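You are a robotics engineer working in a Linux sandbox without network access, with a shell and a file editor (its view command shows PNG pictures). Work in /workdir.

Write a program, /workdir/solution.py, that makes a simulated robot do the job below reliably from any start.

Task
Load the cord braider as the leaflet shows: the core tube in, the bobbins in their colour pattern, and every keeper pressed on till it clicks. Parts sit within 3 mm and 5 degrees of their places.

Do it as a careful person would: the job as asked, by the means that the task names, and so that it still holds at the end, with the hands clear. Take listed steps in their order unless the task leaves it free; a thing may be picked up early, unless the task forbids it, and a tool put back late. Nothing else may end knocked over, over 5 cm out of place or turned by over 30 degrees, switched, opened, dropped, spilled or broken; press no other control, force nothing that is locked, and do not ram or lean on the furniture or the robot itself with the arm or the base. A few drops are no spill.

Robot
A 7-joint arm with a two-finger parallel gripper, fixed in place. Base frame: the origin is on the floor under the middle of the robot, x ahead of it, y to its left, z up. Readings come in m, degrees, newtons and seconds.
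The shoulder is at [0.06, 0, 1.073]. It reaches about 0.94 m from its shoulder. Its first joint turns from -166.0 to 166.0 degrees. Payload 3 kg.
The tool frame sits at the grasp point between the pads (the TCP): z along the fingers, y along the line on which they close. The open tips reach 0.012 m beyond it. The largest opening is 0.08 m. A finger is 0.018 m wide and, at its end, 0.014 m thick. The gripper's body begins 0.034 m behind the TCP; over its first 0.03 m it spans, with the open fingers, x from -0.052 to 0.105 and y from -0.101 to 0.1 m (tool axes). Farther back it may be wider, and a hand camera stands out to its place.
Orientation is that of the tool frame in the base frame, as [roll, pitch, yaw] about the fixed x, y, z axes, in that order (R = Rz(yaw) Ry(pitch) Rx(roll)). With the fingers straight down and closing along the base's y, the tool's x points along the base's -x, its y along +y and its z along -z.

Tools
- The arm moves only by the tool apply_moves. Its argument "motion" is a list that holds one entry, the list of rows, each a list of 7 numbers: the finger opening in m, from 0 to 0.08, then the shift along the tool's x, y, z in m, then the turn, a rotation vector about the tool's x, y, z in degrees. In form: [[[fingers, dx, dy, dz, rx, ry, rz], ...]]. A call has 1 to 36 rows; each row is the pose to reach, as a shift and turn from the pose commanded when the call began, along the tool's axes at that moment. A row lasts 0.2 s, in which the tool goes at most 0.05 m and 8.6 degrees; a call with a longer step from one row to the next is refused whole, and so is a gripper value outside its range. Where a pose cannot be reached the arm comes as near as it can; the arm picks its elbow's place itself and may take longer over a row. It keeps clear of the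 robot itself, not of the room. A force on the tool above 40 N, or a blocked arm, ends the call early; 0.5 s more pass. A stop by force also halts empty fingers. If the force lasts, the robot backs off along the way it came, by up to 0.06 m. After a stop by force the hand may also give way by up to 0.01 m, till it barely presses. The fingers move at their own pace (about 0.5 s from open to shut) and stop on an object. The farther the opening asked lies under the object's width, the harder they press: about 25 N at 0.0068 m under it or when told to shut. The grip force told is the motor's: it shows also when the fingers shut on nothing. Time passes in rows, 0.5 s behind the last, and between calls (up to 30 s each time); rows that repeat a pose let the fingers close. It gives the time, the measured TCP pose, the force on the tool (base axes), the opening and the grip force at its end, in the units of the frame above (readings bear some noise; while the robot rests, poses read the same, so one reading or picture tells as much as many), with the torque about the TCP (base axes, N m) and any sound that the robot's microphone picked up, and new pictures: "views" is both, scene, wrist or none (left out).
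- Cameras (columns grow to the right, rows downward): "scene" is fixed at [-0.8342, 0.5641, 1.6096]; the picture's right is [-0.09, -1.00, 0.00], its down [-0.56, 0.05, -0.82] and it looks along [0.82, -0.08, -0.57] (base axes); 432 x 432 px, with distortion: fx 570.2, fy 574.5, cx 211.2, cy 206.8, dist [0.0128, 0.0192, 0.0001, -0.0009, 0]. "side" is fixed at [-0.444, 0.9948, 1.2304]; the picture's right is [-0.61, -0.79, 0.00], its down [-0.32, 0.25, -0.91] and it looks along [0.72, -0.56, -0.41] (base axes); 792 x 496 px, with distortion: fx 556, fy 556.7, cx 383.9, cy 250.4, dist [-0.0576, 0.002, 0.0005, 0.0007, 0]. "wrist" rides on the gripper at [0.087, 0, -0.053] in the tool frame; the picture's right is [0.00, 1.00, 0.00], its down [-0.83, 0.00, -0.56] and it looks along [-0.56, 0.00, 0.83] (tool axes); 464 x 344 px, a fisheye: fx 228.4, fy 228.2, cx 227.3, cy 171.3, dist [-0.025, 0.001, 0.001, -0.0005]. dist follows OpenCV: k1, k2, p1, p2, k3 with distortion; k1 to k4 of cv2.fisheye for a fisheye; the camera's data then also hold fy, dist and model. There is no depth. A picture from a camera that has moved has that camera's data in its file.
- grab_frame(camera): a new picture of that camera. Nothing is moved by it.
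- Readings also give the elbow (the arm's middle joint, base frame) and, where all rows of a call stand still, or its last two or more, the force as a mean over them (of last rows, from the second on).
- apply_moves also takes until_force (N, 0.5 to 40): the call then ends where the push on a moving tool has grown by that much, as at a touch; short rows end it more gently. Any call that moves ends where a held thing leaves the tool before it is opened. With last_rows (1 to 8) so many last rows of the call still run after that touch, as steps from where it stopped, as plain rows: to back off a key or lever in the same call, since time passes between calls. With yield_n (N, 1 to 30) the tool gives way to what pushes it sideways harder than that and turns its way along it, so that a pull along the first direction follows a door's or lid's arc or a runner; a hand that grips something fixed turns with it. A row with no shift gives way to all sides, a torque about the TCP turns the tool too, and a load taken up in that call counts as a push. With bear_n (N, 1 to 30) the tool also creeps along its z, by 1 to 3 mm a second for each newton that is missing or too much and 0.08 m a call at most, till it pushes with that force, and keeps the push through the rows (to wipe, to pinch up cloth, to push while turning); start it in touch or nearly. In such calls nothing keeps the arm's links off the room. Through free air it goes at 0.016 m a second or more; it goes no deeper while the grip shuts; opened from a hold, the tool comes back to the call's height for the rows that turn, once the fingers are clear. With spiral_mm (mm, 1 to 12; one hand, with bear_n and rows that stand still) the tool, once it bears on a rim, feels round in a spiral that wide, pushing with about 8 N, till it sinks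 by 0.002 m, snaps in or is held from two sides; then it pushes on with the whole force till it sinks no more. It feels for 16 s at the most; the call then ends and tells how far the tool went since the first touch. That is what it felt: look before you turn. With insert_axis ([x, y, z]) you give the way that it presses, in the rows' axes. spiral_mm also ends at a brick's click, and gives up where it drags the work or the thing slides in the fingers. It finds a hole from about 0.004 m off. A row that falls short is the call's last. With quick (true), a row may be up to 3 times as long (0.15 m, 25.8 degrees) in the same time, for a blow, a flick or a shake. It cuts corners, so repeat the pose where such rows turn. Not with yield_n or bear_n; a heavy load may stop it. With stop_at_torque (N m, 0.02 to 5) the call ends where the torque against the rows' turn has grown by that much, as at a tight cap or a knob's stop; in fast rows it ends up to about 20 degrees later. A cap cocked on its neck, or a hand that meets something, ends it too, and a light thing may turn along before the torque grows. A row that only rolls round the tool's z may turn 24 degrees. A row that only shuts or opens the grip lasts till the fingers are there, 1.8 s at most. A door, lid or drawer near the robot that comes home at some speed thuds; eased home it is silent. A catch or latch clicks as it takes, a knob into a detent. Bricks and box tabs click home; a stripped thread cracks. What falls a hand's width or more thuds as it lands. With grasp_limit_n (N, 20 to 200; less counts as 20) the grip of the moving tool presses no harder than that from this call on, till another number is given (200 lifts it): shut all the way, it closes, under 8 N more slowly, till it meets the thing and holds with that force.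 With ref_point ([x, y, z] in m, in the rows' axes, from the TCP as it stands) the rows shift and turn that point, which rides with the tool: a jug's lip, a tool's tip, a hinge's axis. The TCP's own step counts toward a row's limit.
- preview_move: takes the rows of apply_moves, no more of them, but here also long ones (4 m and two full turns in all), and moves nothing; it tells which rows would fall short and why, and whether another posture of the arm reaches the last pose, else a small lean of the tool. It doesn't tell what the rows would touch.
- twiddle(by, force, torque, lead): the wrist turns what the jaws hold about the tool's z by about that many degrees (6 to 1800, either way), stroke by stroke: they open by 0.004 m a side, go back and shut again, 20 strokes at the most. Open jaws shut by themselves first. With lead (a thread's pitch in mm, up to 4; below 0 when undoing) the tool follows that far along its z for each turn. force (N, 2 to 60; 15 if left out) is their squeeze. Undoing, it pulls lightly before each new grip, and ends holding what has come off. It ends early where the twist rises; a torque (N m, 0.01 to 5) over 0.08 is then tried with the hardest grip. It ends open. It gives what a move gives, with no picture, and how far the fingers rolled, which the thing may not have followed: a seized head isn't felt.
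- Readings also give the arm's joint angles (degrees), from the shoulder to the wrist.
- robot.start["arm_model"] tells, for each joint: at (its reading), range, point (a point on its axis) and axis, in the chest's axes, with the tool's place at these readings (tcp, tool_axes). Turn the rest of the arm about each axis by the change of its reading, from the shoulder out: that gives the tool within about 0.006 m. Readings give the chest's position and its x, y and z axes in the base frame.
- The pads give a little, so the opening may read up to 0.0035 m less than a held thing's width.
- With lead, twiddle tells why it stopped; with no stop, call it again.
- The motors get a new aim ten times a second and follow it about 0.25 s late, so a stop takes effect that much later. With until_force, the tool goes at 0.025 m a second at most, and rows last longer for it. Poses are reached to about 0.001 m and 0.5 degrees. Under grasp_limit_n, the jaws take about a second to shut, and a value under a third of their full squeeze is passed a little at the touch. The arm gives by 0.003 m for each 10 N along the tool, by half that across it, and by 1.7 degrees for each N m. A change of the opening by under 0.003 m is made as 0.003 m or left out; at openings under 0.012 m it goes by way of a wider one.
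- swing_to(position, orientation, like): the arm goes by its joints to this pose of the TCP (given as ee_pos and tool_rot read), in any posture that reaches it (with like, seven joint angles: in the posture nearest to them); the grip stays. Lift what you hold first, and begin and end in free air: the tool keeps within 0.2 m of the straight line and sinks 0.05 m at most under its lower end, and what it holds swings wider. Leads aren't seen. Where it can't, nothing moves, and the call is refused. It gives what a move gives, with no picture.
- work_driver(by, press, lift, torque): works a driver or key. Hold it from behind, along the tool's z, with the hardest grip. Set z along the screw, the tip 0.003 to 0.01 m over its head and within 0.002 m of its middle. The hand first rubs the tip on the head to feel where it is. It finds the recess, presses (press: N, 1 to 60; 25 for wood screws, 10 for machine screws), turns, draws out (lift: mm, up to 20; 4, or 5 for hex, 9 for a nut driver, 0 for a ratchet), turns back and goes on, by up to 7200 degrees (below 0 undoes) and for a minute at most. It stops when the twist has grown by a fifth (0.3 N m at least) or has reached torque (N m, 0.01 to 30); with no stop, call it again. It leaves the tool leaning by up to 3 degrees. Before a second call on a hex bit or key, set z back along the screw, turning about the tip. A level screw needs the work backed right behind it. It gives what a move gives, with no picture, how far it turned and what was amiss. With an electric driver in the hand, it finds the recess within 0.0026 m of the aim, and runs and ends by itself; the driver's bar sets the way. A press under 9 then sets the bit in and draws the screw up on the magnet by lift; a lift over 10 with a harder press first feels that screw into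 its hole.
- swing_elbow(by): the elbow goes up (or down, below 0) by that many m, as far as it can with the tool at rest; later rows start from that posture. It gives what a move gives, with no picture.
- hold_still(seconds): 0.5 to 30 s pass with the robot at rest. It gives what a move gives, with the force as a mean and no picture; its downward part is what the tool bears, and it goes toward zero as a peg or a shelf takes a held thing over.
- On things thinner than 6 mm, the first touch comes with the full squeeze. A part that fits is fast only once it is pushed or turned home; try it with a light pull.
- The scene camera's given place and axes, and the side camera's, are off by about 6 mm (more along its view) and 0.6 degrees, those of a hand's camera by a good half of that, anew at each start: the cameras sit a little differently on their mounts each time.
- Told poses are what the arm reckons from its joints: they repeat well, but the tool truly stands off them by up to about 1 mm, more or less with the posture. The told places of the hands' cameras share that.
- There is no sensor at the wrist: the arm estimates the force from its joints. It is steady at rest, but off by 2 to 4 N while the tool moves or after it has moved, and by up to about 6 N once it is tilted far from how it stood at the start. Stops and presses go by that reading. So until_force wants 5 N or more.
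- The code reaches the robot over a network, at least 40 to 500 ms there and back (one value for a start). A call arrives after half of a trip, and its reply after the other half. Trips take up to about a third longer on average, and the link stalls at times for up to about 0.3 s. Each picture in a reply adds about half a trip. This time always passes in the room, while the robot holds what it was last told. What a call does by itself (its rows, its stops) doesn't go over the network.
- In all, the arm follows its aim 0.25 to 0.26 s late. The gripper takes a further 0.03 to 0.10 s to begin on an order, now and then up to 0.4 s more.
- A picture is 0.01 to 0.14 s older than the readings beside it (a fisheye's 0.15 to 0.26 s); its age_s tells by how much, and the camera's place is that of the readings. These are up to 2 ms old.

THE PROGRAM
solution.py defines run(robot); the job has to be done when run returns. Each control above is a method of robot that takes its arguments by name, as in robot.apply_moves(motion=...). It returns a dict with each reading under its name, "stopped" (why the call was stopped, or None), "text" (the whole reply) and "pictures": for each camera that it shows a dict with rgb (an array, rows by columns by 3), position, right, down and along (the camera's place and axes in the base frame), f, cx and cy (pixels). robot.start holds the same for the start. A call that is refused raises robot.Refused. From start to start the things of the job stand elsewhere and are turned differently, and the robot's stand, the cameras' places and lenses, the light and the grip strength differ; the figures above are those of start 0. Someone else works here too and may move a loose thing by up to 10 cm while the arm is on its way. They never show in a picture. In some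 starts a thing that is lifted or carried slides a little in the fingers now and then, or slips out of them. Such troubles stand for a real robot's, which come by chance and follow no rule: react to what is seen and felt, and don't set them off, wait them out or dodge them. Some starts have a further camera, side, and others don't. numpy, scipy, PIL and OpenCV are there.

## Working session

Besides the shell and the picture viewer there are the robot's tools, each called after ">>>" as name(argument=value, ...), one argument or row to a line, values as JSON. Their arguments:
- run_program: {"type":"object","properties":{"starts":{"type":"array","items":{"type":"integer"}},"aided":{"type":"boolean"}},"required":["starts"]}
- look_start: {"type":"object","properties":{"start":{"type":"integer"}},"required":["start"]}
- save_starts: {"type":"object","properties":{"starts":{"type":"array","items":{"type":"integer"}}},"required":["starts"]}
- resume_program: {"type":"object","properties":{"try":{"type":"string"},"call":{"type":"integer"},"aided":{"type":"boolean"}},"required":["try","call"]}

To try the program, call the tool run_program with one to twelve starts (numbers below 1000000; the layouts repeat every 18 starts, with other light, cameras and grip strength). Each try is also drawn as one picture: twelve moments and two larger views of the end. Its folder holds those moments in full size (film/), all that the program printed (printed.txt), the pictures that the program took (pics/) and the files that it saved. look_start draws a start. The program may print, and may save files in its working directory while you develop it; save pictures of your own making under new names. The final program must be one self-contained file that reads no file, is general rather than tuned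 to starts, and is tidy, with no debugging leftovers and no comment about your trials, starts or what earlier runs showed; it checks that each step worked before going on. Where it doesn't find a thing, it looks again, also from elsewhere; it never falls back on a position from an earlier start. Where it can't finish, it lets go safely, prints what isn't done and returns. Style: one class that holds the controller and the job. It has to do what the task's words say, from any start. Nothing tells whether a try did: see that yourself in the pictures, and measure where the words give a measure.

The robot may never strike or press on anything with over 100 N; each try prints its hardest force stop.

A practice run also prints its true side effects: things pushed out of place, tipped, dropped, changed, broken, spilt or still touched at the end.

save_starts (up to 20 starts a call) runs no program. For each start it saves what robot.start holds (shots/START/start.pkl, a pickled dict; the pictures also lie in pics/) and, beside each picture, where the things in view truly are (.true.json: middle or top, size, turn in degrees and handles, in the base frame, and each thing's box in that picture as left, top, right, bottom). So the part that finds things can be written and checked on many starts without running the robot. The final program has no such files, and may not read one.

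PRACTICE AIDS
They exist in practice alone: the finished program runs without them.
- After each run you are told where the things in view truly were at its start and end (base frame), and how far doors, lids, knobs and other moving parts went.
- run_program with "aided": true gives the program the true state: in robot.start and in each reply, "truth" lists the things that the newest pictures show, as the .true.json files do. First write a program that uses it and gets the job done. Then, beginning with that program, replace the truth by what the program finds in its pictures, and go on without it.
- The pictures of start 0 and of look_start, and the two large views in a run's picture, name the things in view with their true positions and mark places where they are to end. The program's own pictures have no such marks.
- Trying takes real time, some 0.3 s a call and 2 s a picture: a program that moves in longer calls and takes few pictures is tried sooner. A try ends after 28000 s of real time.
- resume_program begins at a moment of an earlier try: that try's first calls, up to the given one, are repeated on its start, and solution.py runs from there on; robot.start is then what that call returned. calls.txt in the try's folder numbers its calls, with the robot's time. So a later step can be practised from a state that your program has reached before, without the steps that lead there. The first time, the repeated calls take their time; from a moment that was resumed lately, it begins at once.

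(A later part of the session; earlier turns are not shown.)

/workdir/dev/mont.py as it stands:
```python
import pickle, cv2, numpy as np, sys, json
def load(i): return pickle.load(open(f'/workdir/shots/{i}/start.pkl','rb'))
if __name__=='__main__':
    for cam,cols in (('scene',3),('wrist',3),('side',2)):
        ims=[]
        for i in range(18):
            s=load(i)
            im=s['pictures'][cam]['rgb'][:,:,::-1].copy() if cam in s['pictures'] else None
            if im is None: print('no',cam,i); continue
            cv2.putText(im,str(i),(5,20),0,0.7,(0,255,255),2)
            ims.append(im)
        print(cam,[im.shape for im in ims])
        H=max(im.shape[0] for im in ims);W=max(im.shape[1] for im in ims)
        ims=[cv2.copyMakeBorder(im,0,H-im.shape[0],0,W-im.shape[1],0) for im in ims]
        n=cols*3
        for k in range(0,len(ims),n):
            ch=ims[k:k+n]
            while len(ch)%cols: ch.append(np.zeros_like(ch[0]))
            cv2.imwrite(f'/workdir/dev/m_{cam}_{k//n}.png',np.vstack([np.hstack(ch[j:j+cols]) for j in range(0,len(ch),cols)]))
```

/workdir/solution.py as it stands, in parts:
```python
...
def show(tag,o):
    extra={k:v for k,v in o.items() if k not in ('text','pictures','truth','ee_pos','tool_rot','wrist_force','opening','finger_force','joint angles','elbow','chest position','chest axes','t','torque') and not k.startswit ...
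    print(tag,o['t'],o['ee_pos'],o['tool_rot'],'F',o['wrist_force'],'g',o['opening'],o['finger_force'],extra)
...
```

View /workdir/dev/m_scene_0.png

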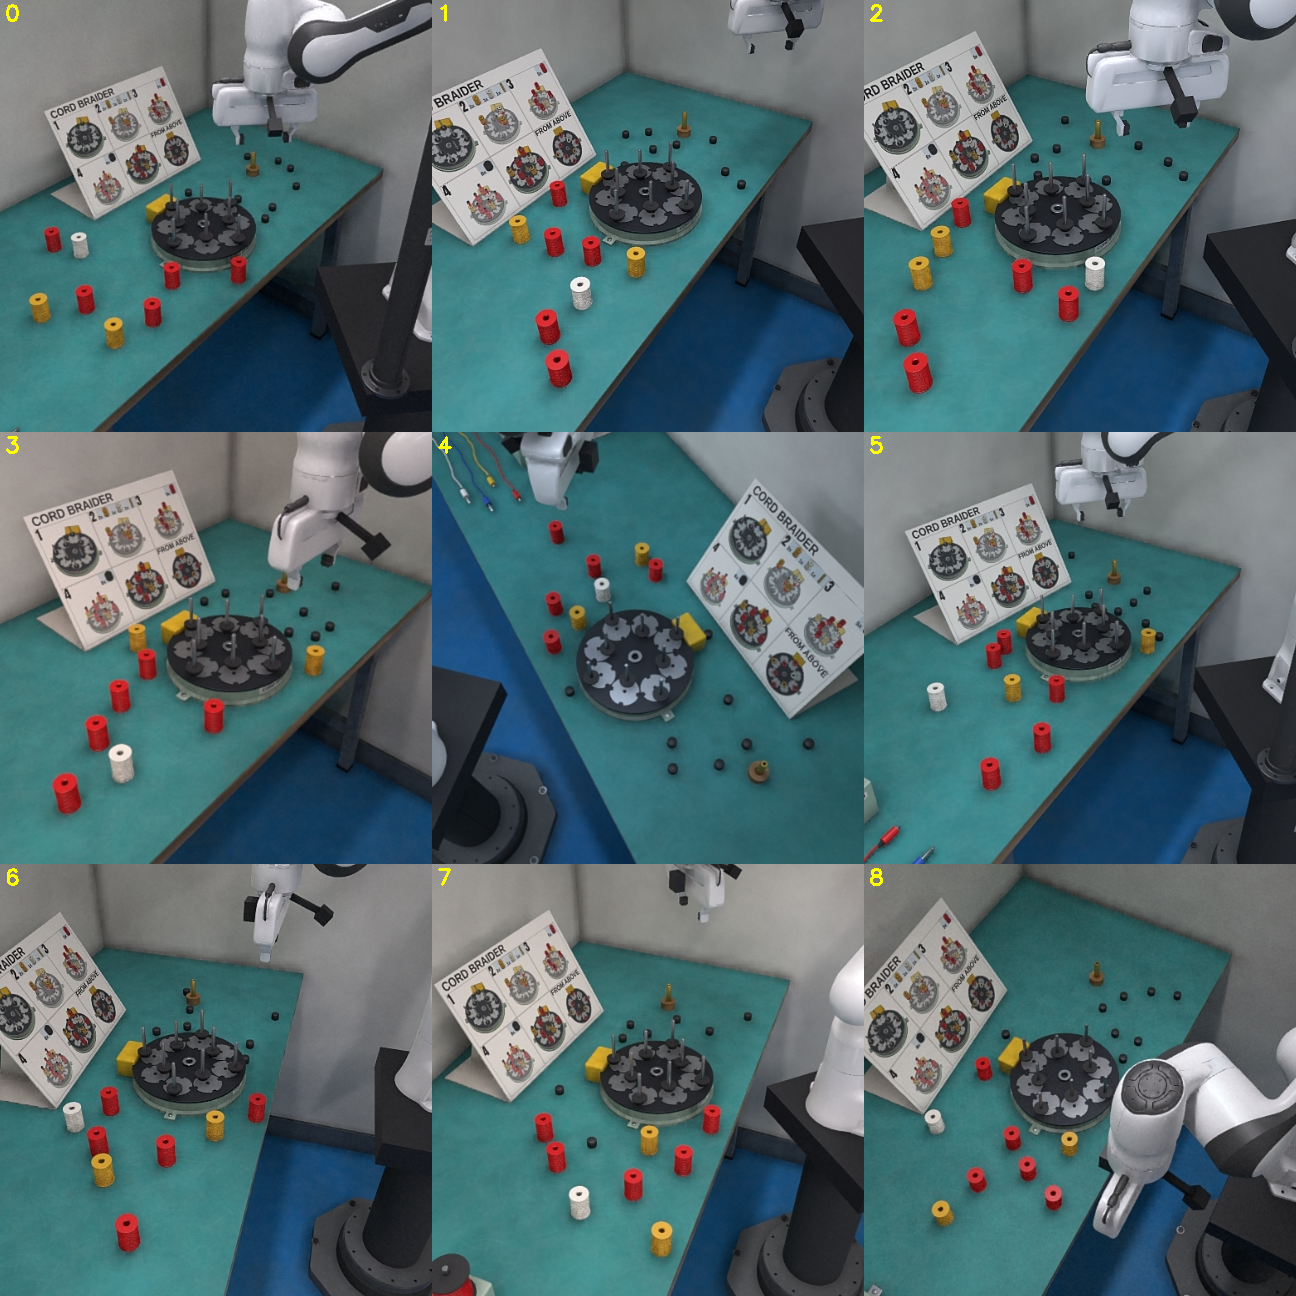

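```bash
mkdir -p /workdir/dev/src; cd /workdir/dev/src
cat > a_head.py <<'E'
"""Loads a cord braider as its leaflet shows: the core tube, the bobbins, the keepers.

Lengths are in metres, angles in degrees. A pose of the hand is (x, y, z, yaw, pitch): the jaws
close level, the hand's camera looks along yaw, and pitch tips the fingers that way. "North" is
the side of the braider with the yellow drive box, which is on top in the leaflet's plan view.
"""
from types import SimpleNamespace as Record

import cv2
import numpy as np
from scipy.spatial.transform import Rotation

UP = np.array([0.0, 0.0, 1.0])

# The braider. Heights count from the top of its eight horn gears.
BENCH_GUESS = 0.74
GEARS_OVER_BENCH = 0.0433
GEAR_RING, GEAR_RADIUS, GEAR_HOLE = 0.085, 0.0312, 0.0037
DECK_RADIUS = 0.130
BUSH_RADIUS, BUSH_TOP, BUSH_FLOOR = 0.0148, 0.0044, -0.0253
SPINDLE_RINGS, SPINDLE_RADIUS, SPINDLE_TOP = (0.1075, 0.0625), 0.004, 0.077
CARRIER_RADIUS, CARRIER_TOP = 0.0173, 0.0127
DRIVE_BOX = ((0.115, -0.04, -GEARS_OVER_BENCH), (0.172, 0.04, 0.012))

# The robot.
OPEN = 0.08
TWIST_RANGE = (-105, 195)
ROW_SHIFT, ROW_TURN, ROWS_PER_CALL = 0.04, 7.5, 34

E
cat > b_geo.py <<'E'

class Unfinished(Exception):
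    """The job cannot be carried on."""


def heading(angle):
    """The level unit vector at this angle from the base's x."""
    a = np.radians(angle)
    return np.stack([np.cos(a), np.sin(a), 0 * a], -1)


def tool_axes(yaw, pitch):
    turn = Rotation.from_euler("yz", np.stack([-pitch, yaw], -1), degrees=True)
    return turn.as_matrix() * [-1, 1, -1]


def grid(*axes):
    return np.stack(np.meshgrid(*axes, indexing="ij"), -1)


def box_points(low, high, spacing):
    axes = [np.linspace(a, b, 2 + int((b - a) / spacing)) for a, b in zip(low, high)]
    return grid(*axes).reshape(-1, 3)


def circle(radius, count):
    return radius * heading(np.arange(count) * 360 / count)


def column_points(radius, bottom, top, spacing=0.005):
    """Points on the side and the top of an upright cylinder."""
    rings = [(radius, z) for z in np.linspace(bottom, top, 2 + int((top - bottom) / 0.01))]
    rings += [(r, top) for r in np.arange(radius - 0.012, 0, -0.012)]
    return np.vstack([circle(r, max(8, int(6.3 * r / spacing))) + z * UP for r, z in rings])


def hand_boxes(opening):
    """The fingers, the body, its fittings and the camera as (low, high) corners in tool axes."""
    gap = opening / 2
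    boxes = []
    for low, high in (((-0.009, gap, -0.008), (0.009, gap + 0.015, 0.012)),
                      ((-0.0105, gap + 0.003, -0.034), (0.0105, gap + 0.027, -0.008))):
        boxes += [(low, high), ((low[0], -high[1], low[2]), (high[0], -low[1], high[2]))]
    return np.array(boxes + [((-0.022, -0.102, -0.060), (0.022, 0.102, -0.034)),
                             ((-0.032, -0.102, -0.100), (0.032, 0.102, -0.060)),
                             ((-0.053, -0.018, -0.085), (-0.020, 0.018, -0.042)),
                             ((0.072, -0.018, -0.090), (0.113, 0.018, -0.045)),
                             ((0.030, -0.008, -0.100), (0.080, 0.008, -0.068)),
                             ((-0.045, -0.092, -0.160), (0.045, 0.102, -0.100)),
                             ((-0.046, -0.046, -0.270), (0.046, 0.046, -0.160))])


def told_camera(picture):
    axes = Rotation.from_matrix([picture["right"], picture["down"], picture["along"]]).as_matrix()
    fisheye = picture.get("model") == "fisheye"
    bend = picture.get("dist", [0, 0])
    return Record(rgb=picture["rgb"], eye=np.array(picture["position"], float), axes=axes,
                  f=np.array([picture["f"], picture.get("fy", picture["f"])]),
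                  c=np.array([picture["cx"], picture["cy"]]), fisheye=fisheye,
                  k=np.array(bend[:4 if fisheye else 2], float))


def adjusted(cam, change):
    """The camera after a shift (3), a turn (3) and a change of f, cx, cy and k1."""
    new = Record(**vars(cam))
    new.eye = cam.eye + change[:3] @ cam.axes
    new.axes = Rotation.from_rotvec(-change[3:6], degrees=True).as_matrix() @ cam.axes
    new.f, new.c, new.k = cam.f + change[6], cam.c + change[7:9], cam.k.copy()
    new.k[0] += change[9]
    return new


def project(cam, points):
    q = (points - cam.eye) @ cam.axes.T
    off_axis = np.hypot(q[..., 0], q[..., 1]) + 1e-12
    a = np.arctan2(off_axis, q[..., 2])
    a = np.minimum(a, 1.4) if cam.fisheye else np.tan(np.minimum(a, 0.9))
    bent = a * np.polyval([*cam.k[::-1], 1], a * a)
    return q[..., :2] * (bent / off_axis)[..., None] * cam.f + cam.c


def sample(image, pixels, outside=0):
    """The image's values at these pixel positions, an array of rows or of rows and columns."""
    where = np.atleast_3d(pixels.T).T.astype(np.float32)
    values = cv2.remap(image, where, None, cv2.INTER_LINEAR, borderValue=(outside,) * 3)
    return values if pixels.ndim == 3 else values[0]


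def silhouettes(cam, solids, margin=0):
    """A mask of the pixels that these convex solids, each given by points, cover."""
    mask = np.zeros(cam.rgb.shape[:2], np.uint8)
    for points in solids:
        corners = np.round(project(cam, points) * 16).astype(np.int32)
        cv2.fillConvexPoly(mask, cv2.convexHull(corners), 1, shift=4)
    return cv2.dilate(mask, disc(margin)) > 0


def disc(radius):
    steps = np.arange(-int(radius), int(radius) + 1)
    return (np.hypot(*np.meshgrid(steps, steps)) <= radius + 0.01).astype(np.uint8)


def correlate(image, template, mask):
    """Normalised correlation with a masked template, at each pixel of the image."""
    count = mask.sum()
    template = (template - (template * mask).sum() / count) * mask
    total, squares = cv2.filter2D(image, -1, mask), cv2.filter2D(image * image, -1, mask)
    spread = np.sqrt(np.maximum(squares - total * total / count, 0) + 0.01 * count)
    return cv2.filter2D(image, -1, template / np.linalg.norm(template)) / spread


def gear_template(turn, step):
    """The bright gears on the dark deck seen from above, and the mask of the deck."""
    count = int(DECK_RADIUS / step)
    offsets = grid(*[np.arange(-count, count + 1) * step] * 2)
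    gears = GEAR_RING * heading(turn + 45 * np.arange(8))[:, :2]
    bright = np.linalg.norm(offsets[:, :, None] - gears, axis=3).min(2) < GEAR_RADIUS - 0.001
    deck = np.linalg.norm(offsets, axis=2) < DECK_RADIUS - 0.002
    return cv2.GaussianBlur(bright.astype(np.float32), (0, 0), 0.8), deck.astype(np.float32)


def gear_rims():
    """Points on the braider's sharp edges, and the way from bright to dark at each."""
    points, ways = [circle(BUSH_RADIUS, 24) + BUSH_TOP * UP], [circle(1, 24)]
    between_notches = (np.arange(16, 75, 6) + 90 * np.arange(4)[:, None]).ravel()
    for angle in 45 * np.arange(8):
        rim, hole = heading(angle + between_notches), circle(1, 8)
        middle = GEAR_RING * heading(angle)
        points += [middle + GEAR_RADIUS * rim, middle + GEAR_HOLE * hole]
        ways += [rim, -hole]
    return np.vstack(points), np.vstack(ways)


def edge_normals(cam, points, ways):
    """Unit normals in the picture of level edges, on the side that the ways point to."""
    pixels = project(cam, points)
    along = project(cam, points + 1e-4 * np.cross(UP, ways)) - pixels
    normals = along[:, ::-1] * [1, -1] / np.linalg.norm(along, axis=1)[:, None]
    across = project(cam, points + 1e-4 * ways) - pixels
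    return normals * np.sign((across * normals).sum(1))[:, None]


def find_edges(image, pixels, normals, reach):
    """Where a grey image falls most, or a colour image changes most, along each normal."""
    steps = np.arange(-reach - 1, reach + 1.01, 0.5)
    values = sample(image, pixels[:, None] + steps[:, None] * normals[:, None])
    fall = values[:, :-2] - values[:, 2:]
    if fall.ndim == 3:
        fall = np.linalg.norm(fall, axis=2)
    peak = np.clip(fall.argmax(1), 1, fall.shape[1] - 2)
    before, at, after = (fall[np.arange(len(fall)), peak + i] for i in (-1, 0, 1))
    fraction = np.clip((before - after) / (2 * (before - 2 * at + after) - 1e-9), -1, 1)
    edges = pixels + (steps[peak + 1] + fraction / 2)[:, None] * normals
    return edges, np.where((at >= before) & (at >= after), at, 0)


def edge_equations(model, x, edges, normals, tolerance):
    """Robust normal equations for a step of x that brings the pixels model(x) onto the edges."""
    pixels = model(x)
    miss = ((edges - pixels) * normals).sum(1)
    slopes = np.stack([((model(x + d) - pixels) * normals).sum(1) / 0.01
                       for d in 0.01 * np.eye(len(x))], 1)
    weights = 1 / (tolerance ** 2 + miss ** 2)
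    return slopes.T @ (weights[:, None] * slopes), slopes.T @ (weights * miss), miss


def is_yellow(rgb):
    r, g, b = np.moveaxis(rgb.astype(np.float32), -1, 0)
    return (r - b > 0.2 * (r + g + b + 10)) & (g > 0.55 * r)

E
cat > c_arm.py <<'E'

class BraiderLoader:
    """The controller and the job."""

    def __init__(self, robot):
        self.robot = robot
        self.reading = robot.start
        self.grip = OPEN
        self.clicks = 0
        self.shoulder = np.add(robot.start["chest position"], robot.start["arm_model"]["point"][0])
        wrist = told_camera(robot.start["pictures"]["wrist"])
        self.mount = wrist.axes @ (wrist.eye - robot.start["ee_pos"])
        self.correction = np.zeros(10)
        self.centre = self.north = None

    # Moving the arm

    def tool(self):
        """The measured place and axes of the tool."""
        axes = Rotation.from_euler("xyz", self.reading["tool_rot"], degrees=True).as_matrix()
        return np.array(self.reading["ee_pos"], float), axes

    def pose(self):
        place, axes = self.tool()
        yaw = np.degrees(np.arctan2(-axes[0, 1], axes[1, 1]))
        pitch = np.degrees(np.arctan2(axes[:, 2] @ heading(yaw), -axes[2, 2]))
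        return np.array([*place, yaw, pitch])

    def polar(self, pose):
        """A pose as radius and bearing from the shoulder, height, twist of the wrist and pitch."""
        x, y = pose[:2] - self.shoulder[:2]
        bearing = np.degrees(np.arctan2(y, x))
        twist = (pose[3] - bearing + 135) % 360 - 135
        return np.array([np.hypot(x, y), bearing, pose[2], twist, pose[4]])

    def route(self, stops):
        """Poses a row apart that swing round the shoulder from stop to stop."""
        poses = []
        for a, b in zip(map(self.polar, stops[:-1]), map(self.polar, stops[1:])):
            d = b - a
            length = np.linalg.norm([d[0], np.radians(d[1]) * max(a[0], b[0]), d[2]])
            count = 1 + int(max(length / ROW_SHIFT, np.hypot(d[1] + d[3], d[4]) / ROW_TURN))
            for radius, bearing, z, twist, pitch in np.linspace(a, b, count + 1)[1:]:
                x, y, _ = self.shoulder + radius * heading(bearing)
                poses.append(np.array([x, y, z, bearing + twist, pitch]))
        return poses

    def rows(self, poses):
        place, axes = self.tool()
        turns = [Rotation.from_matrix(axes.T @ tool_axes(*pose[3:])) for pose in poses]
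        return [[self.grip, *((pose[:3] - place) @ axes), *turn.as_rotvec(degrees=True)]
                for pose, turn in zip(poses, turns)]

    def apply(self, rows, **options):
        self.reading = self.robot.apply_moves(motion=[np.array(rows, float).tolist()], **options)
        self.clicks += "snap" in str(self.reading.get("heard"))
        return not self.reading["stopped"]

    def move(self, *stops, **options):
        """Goes through the stops; tells whether it came to the last one unhindered."""
        poses = self.route([self.pose(), *stops])
        for first in range(0, len(poses), ROWS_PER_CALL):
            rows = self.rows(poses[first:first + ROWS_PER_CALL])
            if not self.apply(rows + rows[-1:], **options):
                return False
        return True

    def reachable(self, stops):
        poses = self.route([self.pose(), *stops])
        poses = poses[::-1][::1 + len(poses) // ROWS_PER_CALL][::-1]
        reply = self.robot.preview_move(motion=[np.array(self.rows(poses), float).tolist()])
        return "would fall short" not in reply["text"]

    # Pictures

    def snapshot(self):
        """A picture of the hand's camera, with a mask of where it shows nothing of the room."""
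        cam = told_camera(self.robot.grab_frame(camera="wrist")["pictures"]["wrist"])
        cam.place, cam.tool = self.tool()
        cam.eye = cam.place + self.mount @ cam.axes
        slices = [box_points((low[0], y, low[2]), (high[0], min(y + 0.02, high[1]), high[2]), 0.01)
                  for low, high in hand_boxes(self.reading["opening"])[:6]
                  for y in np.arange(low[1], high[1], 0.02)]
        cam = adjusted(cam, self.correction)
        rows, columns = np.indices(cam.rgb.shape[:2])
        cam.blind = np.hypot(columns - cam.c[0], rows - cam.c[1]) > 0.98 * cam.f[0]
        cam.blind |= silhouettes(cam, [cam.place + s @ cam.tool.T for s in slices], 8)
        return cam

    def look_from(self, pose):
        self.move(pose)
        return self.snapshot()

E
cat > d_braider.py <<'E'
    # Finding the braider and calibrating the hand's camera on it

    def on_braider(self, local):
        """Base coordinates of points given as north, west and up from the braider's centre."""
        return self.centre + np.asarray(local) @ [heading(self.north), heading(self.north + 90), UP]

    def spindle(self, index):
        """The foot of a spindle, counted anticlockwise from the north."""
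        return self.on_braider(SPINDLE_RINGS[index % 2] * heading(45 * index) + CARRIER_TOP * UP)

    def carriers(self):
        shapes = (column_points(CARRIER_RADIUS, -CARRIER_TOP, 0),
                  column_points(SPINDLE_RADIUS, 0, SPINDLE_TOP - CARRIER_TOP))
        return [self.spindle(index) + shape for index in range(8) for shape in shapes]

    def match_braider(self, cam, around, span, height):
        """The best match of the gears at this height: score, centre and the drive box's side."""
        step = 0.004
        offsets = np.arange(-span, span, step)
        plane = grid(around[0] + offsets, around[1] + offsets, [height])[:, :, 0]
        image = np.log(sample(cam.rgb.min(2), project(cam, plane)) + np.float32(12))
        turns = np.arange(0, 45, 3)
        scores = np.array([correlate(image, *gear_template(turn, step)) for turn in turns])
        best = np.unravel_index(scores.argmax(), scores.shape)
        centre, sides = plane[best[1:]], turns[best[0]] + 45 * np.arange(8)
        patch = box_points((0.135, -0.03, 0), (0.165, 0.03, 0), 0.004)
        yellow = [is_yellow(sample(cam.rgb, project(
            cam, centre + patch @ [heading(side), heading(side + 90), UP]))).mean() for side in sides]
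        return scores[best], centre, sides[np.argmax(yellow)], max(yellow)

    def above(self, point, height, twist, pitch=0.0, ahead=0.0):
        """A pose at this height over the point, or so far ahead of it along the view."""
        yaw = self.polar(np.array([*point, 0, 0]))[1] + twist
        return np.array([*(point + ahead * heading(yaw))[:2], height, yaw, pitch])

    def braider_guesses(self):
        """Where the fixed cameras suggest that the braider stands, then places all round."""
        height = BENCH_GUESS + GEARS_OVER_BENCH
        for name in ("scene", "side"):
            if name in self.robot.start["pictures"]:
                cam = told_camera(self.robot.start["pictures"][name])
                score, centre, _, _ = self.match_braider(cam, self.shoulder, 0.85, height)
                if score > 0.4 and 0.3 < np.linalg.norm((centre - self.shoulder)[:2]) < 0.72:
                    yield centre
        bearing = self.polar(self.pose())[1]
        for swing in (0, -25, -50, 25, 50, -75, 75, -100):
            yield np.array([*(self.shoulder + 0.45 * heading(bearing + swing))[:2], height])

    def find_braider(self):
        height = max(self.pose()[2], BENCH_GUESS + 0.3)
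        for guess in self.braider_guesses():
            for _ in range(2):
                cam = self.look_from(self.above(guess, height, -60, pitch=-10, ahead=0.03))
                score, centre, north, yellow = max(
                    (self.match_braider(cam, guess, 0.3, guess[2] + dz)
                     for dz in np.arange(-0.045, 0.05, 0.015)), key=lambda match: match[0])
                if score < 0.5:
                    break
                if yellow > 0.4 and np.linalg.norm((centre - guess)[:2]) < 0.08:
                    self.centre, self.north = centre, north
                    return cam
                guess = centre
        raise Unfinished("the braider was not found")

    def calibration_shots(self):
        shots = []
        for twist, over, pitch, ahead in ((-100, 0.20, 0, 0.0), (-70, 0.13, 0, -0.03),
                                          (-35, 0.22, 20, -0.10), (0, 0.16, -20, 0.06),
                                          (30, 0.12, 0, 0.02), (60, 0.22, 0, -0.06),
                                          (90, 0.14, 15, -0.05), (120, 0.20, -15, 0.02),
                                          (155, 0.13, 0, -0.04), (190, 0.20, 0, 0.0)):
            pose = self.above(self.centre, self.centre[2] + over, twist, pitch, ahead)
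            shots.append(self.look_from(pose))
        return shots

    def calibrate(self, shots):
        """Fits the braider's pose and the camera's errors to the gears' edges in all shots.

        The unknowns are scaled by how far each may be expected to be off: the braider's place
        and turn, the camera's errors, a bias of all edges, and each shot's own error of pose.
        """
        spread = np.array([0.02, 0.02, 0.02, 5, *[0.004] * 3, *[0.5] * 3, 2, 2, 2, 0.004, 0.3,
                           *[0.0002] * 3, *[0.03] * 3])
        shared = len(spread) - 6
        start = np.array([*self.centre, self.north])
        points, ways = gear_rims()
        greys = [cv2.GaussianBlur(np.float32(shot.rgb).mean(2), (0, 0), 0.6) for shot in shots]
        x = np.zeros(shared + 6 * len(shots))

        def arrange(shot, scaled):
            values = scaled * spread
            *centre, self.north = start + values[:4]
            self.centre = np.array(centre)
            return adjusted(shot, values[4:14] + np.pad(values[shared:], (0, 4))), values[14]

        for shift, reach, tolerance in ((16, 3, 4), (8, 3, 2), (0, 3, 1), (0, 2, 0.5), (0, 2, 0.5)):
            matrix, vector, misses = np.eye(len(x)), -x.copy(), []
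            for number, (shot, grey) in enumerate(zip(shots, greys)):
                own = np.r_[:shared, shared + 6 * number:shared + 6 * number + 6]
                cam, _ = arrange(shot, x[own])
                rims = self.on_braider(points)
                pixels = project(cam, rims)
                normals = edge_normals(cam, rims, self.on_braider(ways) - self.centre)
                hidden = np.float32(shot.blind | silhouettes(cam, self.carriers(), 2))
                seen = sample(hidden, pixels, outside=1) == 0
                pixels, normals = pixels[seen], normals[seen]
                shifts = grid(*[np.arange(-shift, shift + 1)] * 2).reshape(-1, 1, 2)
                contrast = (sample(grey, pixels + shifts - normals)
                            - sample(grey, pixels + shifts + normals))
                pixels += shifts[np.clip(contrast, -15, 15).sum(1).argmax()]
                edges, strength = find_edges(grey, pixels, normals, reach)
                sharp = strength > 4

                def model(scaled):
                    cam, bias = arrange(shot, scaled)
                    return project(cam, self.on_braider(points[seen][sharp])) + bias * normals[sharp]

                block, pull, miss = edge_equations(model, x[own], edges[sharp], normals[sharp],
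                                                   tolerance if not shift else 5 * tolerance)
                gain = (5 if shift else 1) ** 2
                matrix[np.ix_(own, own)] += gain * block
                vector[own] += gain * pull
                misses.append(miss)
            x += np.linalg.solve(matrix, vector)
        arrange(shots[0], np.pad(x[:shared], (0, 6)))
        self.correction += x[4:14] * spread[4:14]
        self.debug = x[:shared] * spread[:shared], x[shared:].reshape(-1, 6) * spread[shared:], [(len(m), round(float(np.median(np.abs(m))), 2)) for m in misses]
        return np.median(np.abs(np.concatenate(misses)))

E
cat > z_job.py <<'E'
    def run(self):
        self.find_braider()
        print('coarse', self.centre, self.north)
        shots = self.calibration_shots()
        print('fit', self.calibrate(shots), self.centre, self.north, self.correction.round(4))
        print(self.debug[2])
        N = self.north
        for n, w, z, yaw, pitch in ((-0.02, 0, 0.2, 0, 15), (0.20, -0.17, 0.12, 0, 28), (0.1, -0.3, 0.22, -60, -10), (-0.03, -0.33, 0.22, 0, -10),
                                    (0.15, 0.0, 0.22, 180, 0), (0.1, 0.3, 0.22, 90, -10), (-0.03, 0.35, 0.22, 0, -10)):
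            pose = np.array([*self.on_braider([n, w, z]), N + yaw, pitch])
            p = self.polar(pose)
            p[0] = np.clip(p[0], 0.33, 0.7); p[3] = np.clip(p[3], *TWIST_RANGE)
            pose = np.array([*(self.shoulder + p[0] * heading(p[1]))[:2], p[2], p[1] + p[3], p[4]])
            self.look_from(pose)
            print(pose.round(3), self.pose().round(3), self.reading['stopped'])


def run(robot):
    BraiderLoader(robot).run()
E
cat > ../wrap.py <<'E'


# ---- development logging ----
import pickle as _pickle, traceback as _tb, time as _time
_run = run


class _Log:
    def __init__(s, robot):
        s.r = robot; s.Refused = robot.Refused; s.start = robot.start; s.log = [('start', {}, dict(robot.start))]

    def __getattr__(s, name):
        def call(**kw):
            try:
                o = getattr(s.r, name)(**kw)
            except s.Refused as e:
                s.log.append((name, kw, {'refused': str(e)})); raise
            s.log.append((name, kw, dict(o)))
            return o
        return call


def run(robot):
    np.set_printoptions(suppress=True, linewidth=200)
    w = _Log(robot)
    try:
        _run(w)
    except Exception:
        print(_tb.format_exc())
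    finally:
        print('cpu', round(_time.process_time(), 1), 'calls', len(w.log))
        _pickle.dump(w.log, open('log.pkl', 'wb'))
E
cat > ../build.sh <<'E'
#!/bin/sh
cd /workdir
cat dev/src/*.py > dev/core.py
if [ "$1" = final ]; then cp dev/core.py solution.py; else cat dev/core.py dev/wrap.py > solution.py; fi
python3 -m py_compile solution.py && wc -l dev/core.py
E
chmod +x ../build.sh; ../build.sh
cd /workdir; cat > dev/t1.py <<'E'
import sys; sys.path.insert(0,'/workdir/dev')
from core import *; import pickle,time
from mont import load
np.set_printoptions(suppress=True, linewidth=200)
class R: start=load(0)
j=BraiderLoader(R)
t=time.time(); print(next(j.braider_guesses()),time.time()-t)
shots=[]
for k in range(0,22,2):
    v=pickle.load(open(f'/workdir/runs/005_start0/c{k}.pkl','rb'))
    R.grab_frame=lambda camera: {'pictures':{'wrist':v['pic']}}
    j.reading=dict(ee_pos=v['ee'],tool_rot=v['rot'],opening=0.08)
    shots.append(j.snapshot())
j.centre=np.array([0.298,0.477,0.79]); j.north=46.5
t=time.time();print(j.calibrate(shots),j.centre,j.north,time.time()-t); print(j.debug[0].round(4)); print((j.debug[1]*[1e3,1e3,1e3,1,1,1]).round(2)); print(j.debug[2])
ims=[]
for s in shots[:8]:
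    im=s.rgb.copy(); im[s.blind]=im[s.blind]//2+[80,0,80]; ims.append(im)
cv2.imwrite('/workdir/dev/a.png',np.vstack([np.hstack(ims[:4]),np.hstack(ims[4:8])])[:,:,::-1])
E
python3 dev/t1.py
```

```text
440 dev/core.py
[0.29   0.4779 0.7833] 0.48888182640075684
0.10786749247791688 [0.3029103  0.47177221 0.78386342] 44.74984339420314 0.44760775566101074
[ 0.0049 -0.0052 -0.0061 -1.7502 -0.0053  0.002  -0.0048 -0.2386 -0.0506 -0.3788  1.5387  0.8432 -0.3048 -0.001   0.0178]
[[ 0.    0.01 -0.07  0.    0.   -0.  ]
 [-0.06 -0.05  0.04  0.01 -0.01  0.01]
 [-0.09  0.1  -0.03 -0.01 -0.01  0.  ]
 [ 0.    0.01  0.05 -0.   -0.    0.  ]
 [-0.11 -0.06  0.11  0.   -0.01  0.  ]
 [ 0.08 -0.01  0.01 -0.    0.01  0.01]
 [-0.07  0.08 -0.01 -0.01 -0.01 -0.02]
 [ 0.07 -0.08 -0.16  0.01  0.01 -0.  ]
 [ 0.14 -0.05  0.01  0.01  0.02 -0.  ]
 [ 0.02  0.08  0.06 -0.01  0.    0.  ]
 [ 0.01 -0.03 -0.02  0.    0.    0.  ]]
[(281, 0.1), (267, 0.11), (288, 0.09), (266, 0.11), (283, 0.1), (267, 0.09), (288, 0.14), (290, 0.12), (295, 0.13), (290, 0.13), (183, 0.1)]
```

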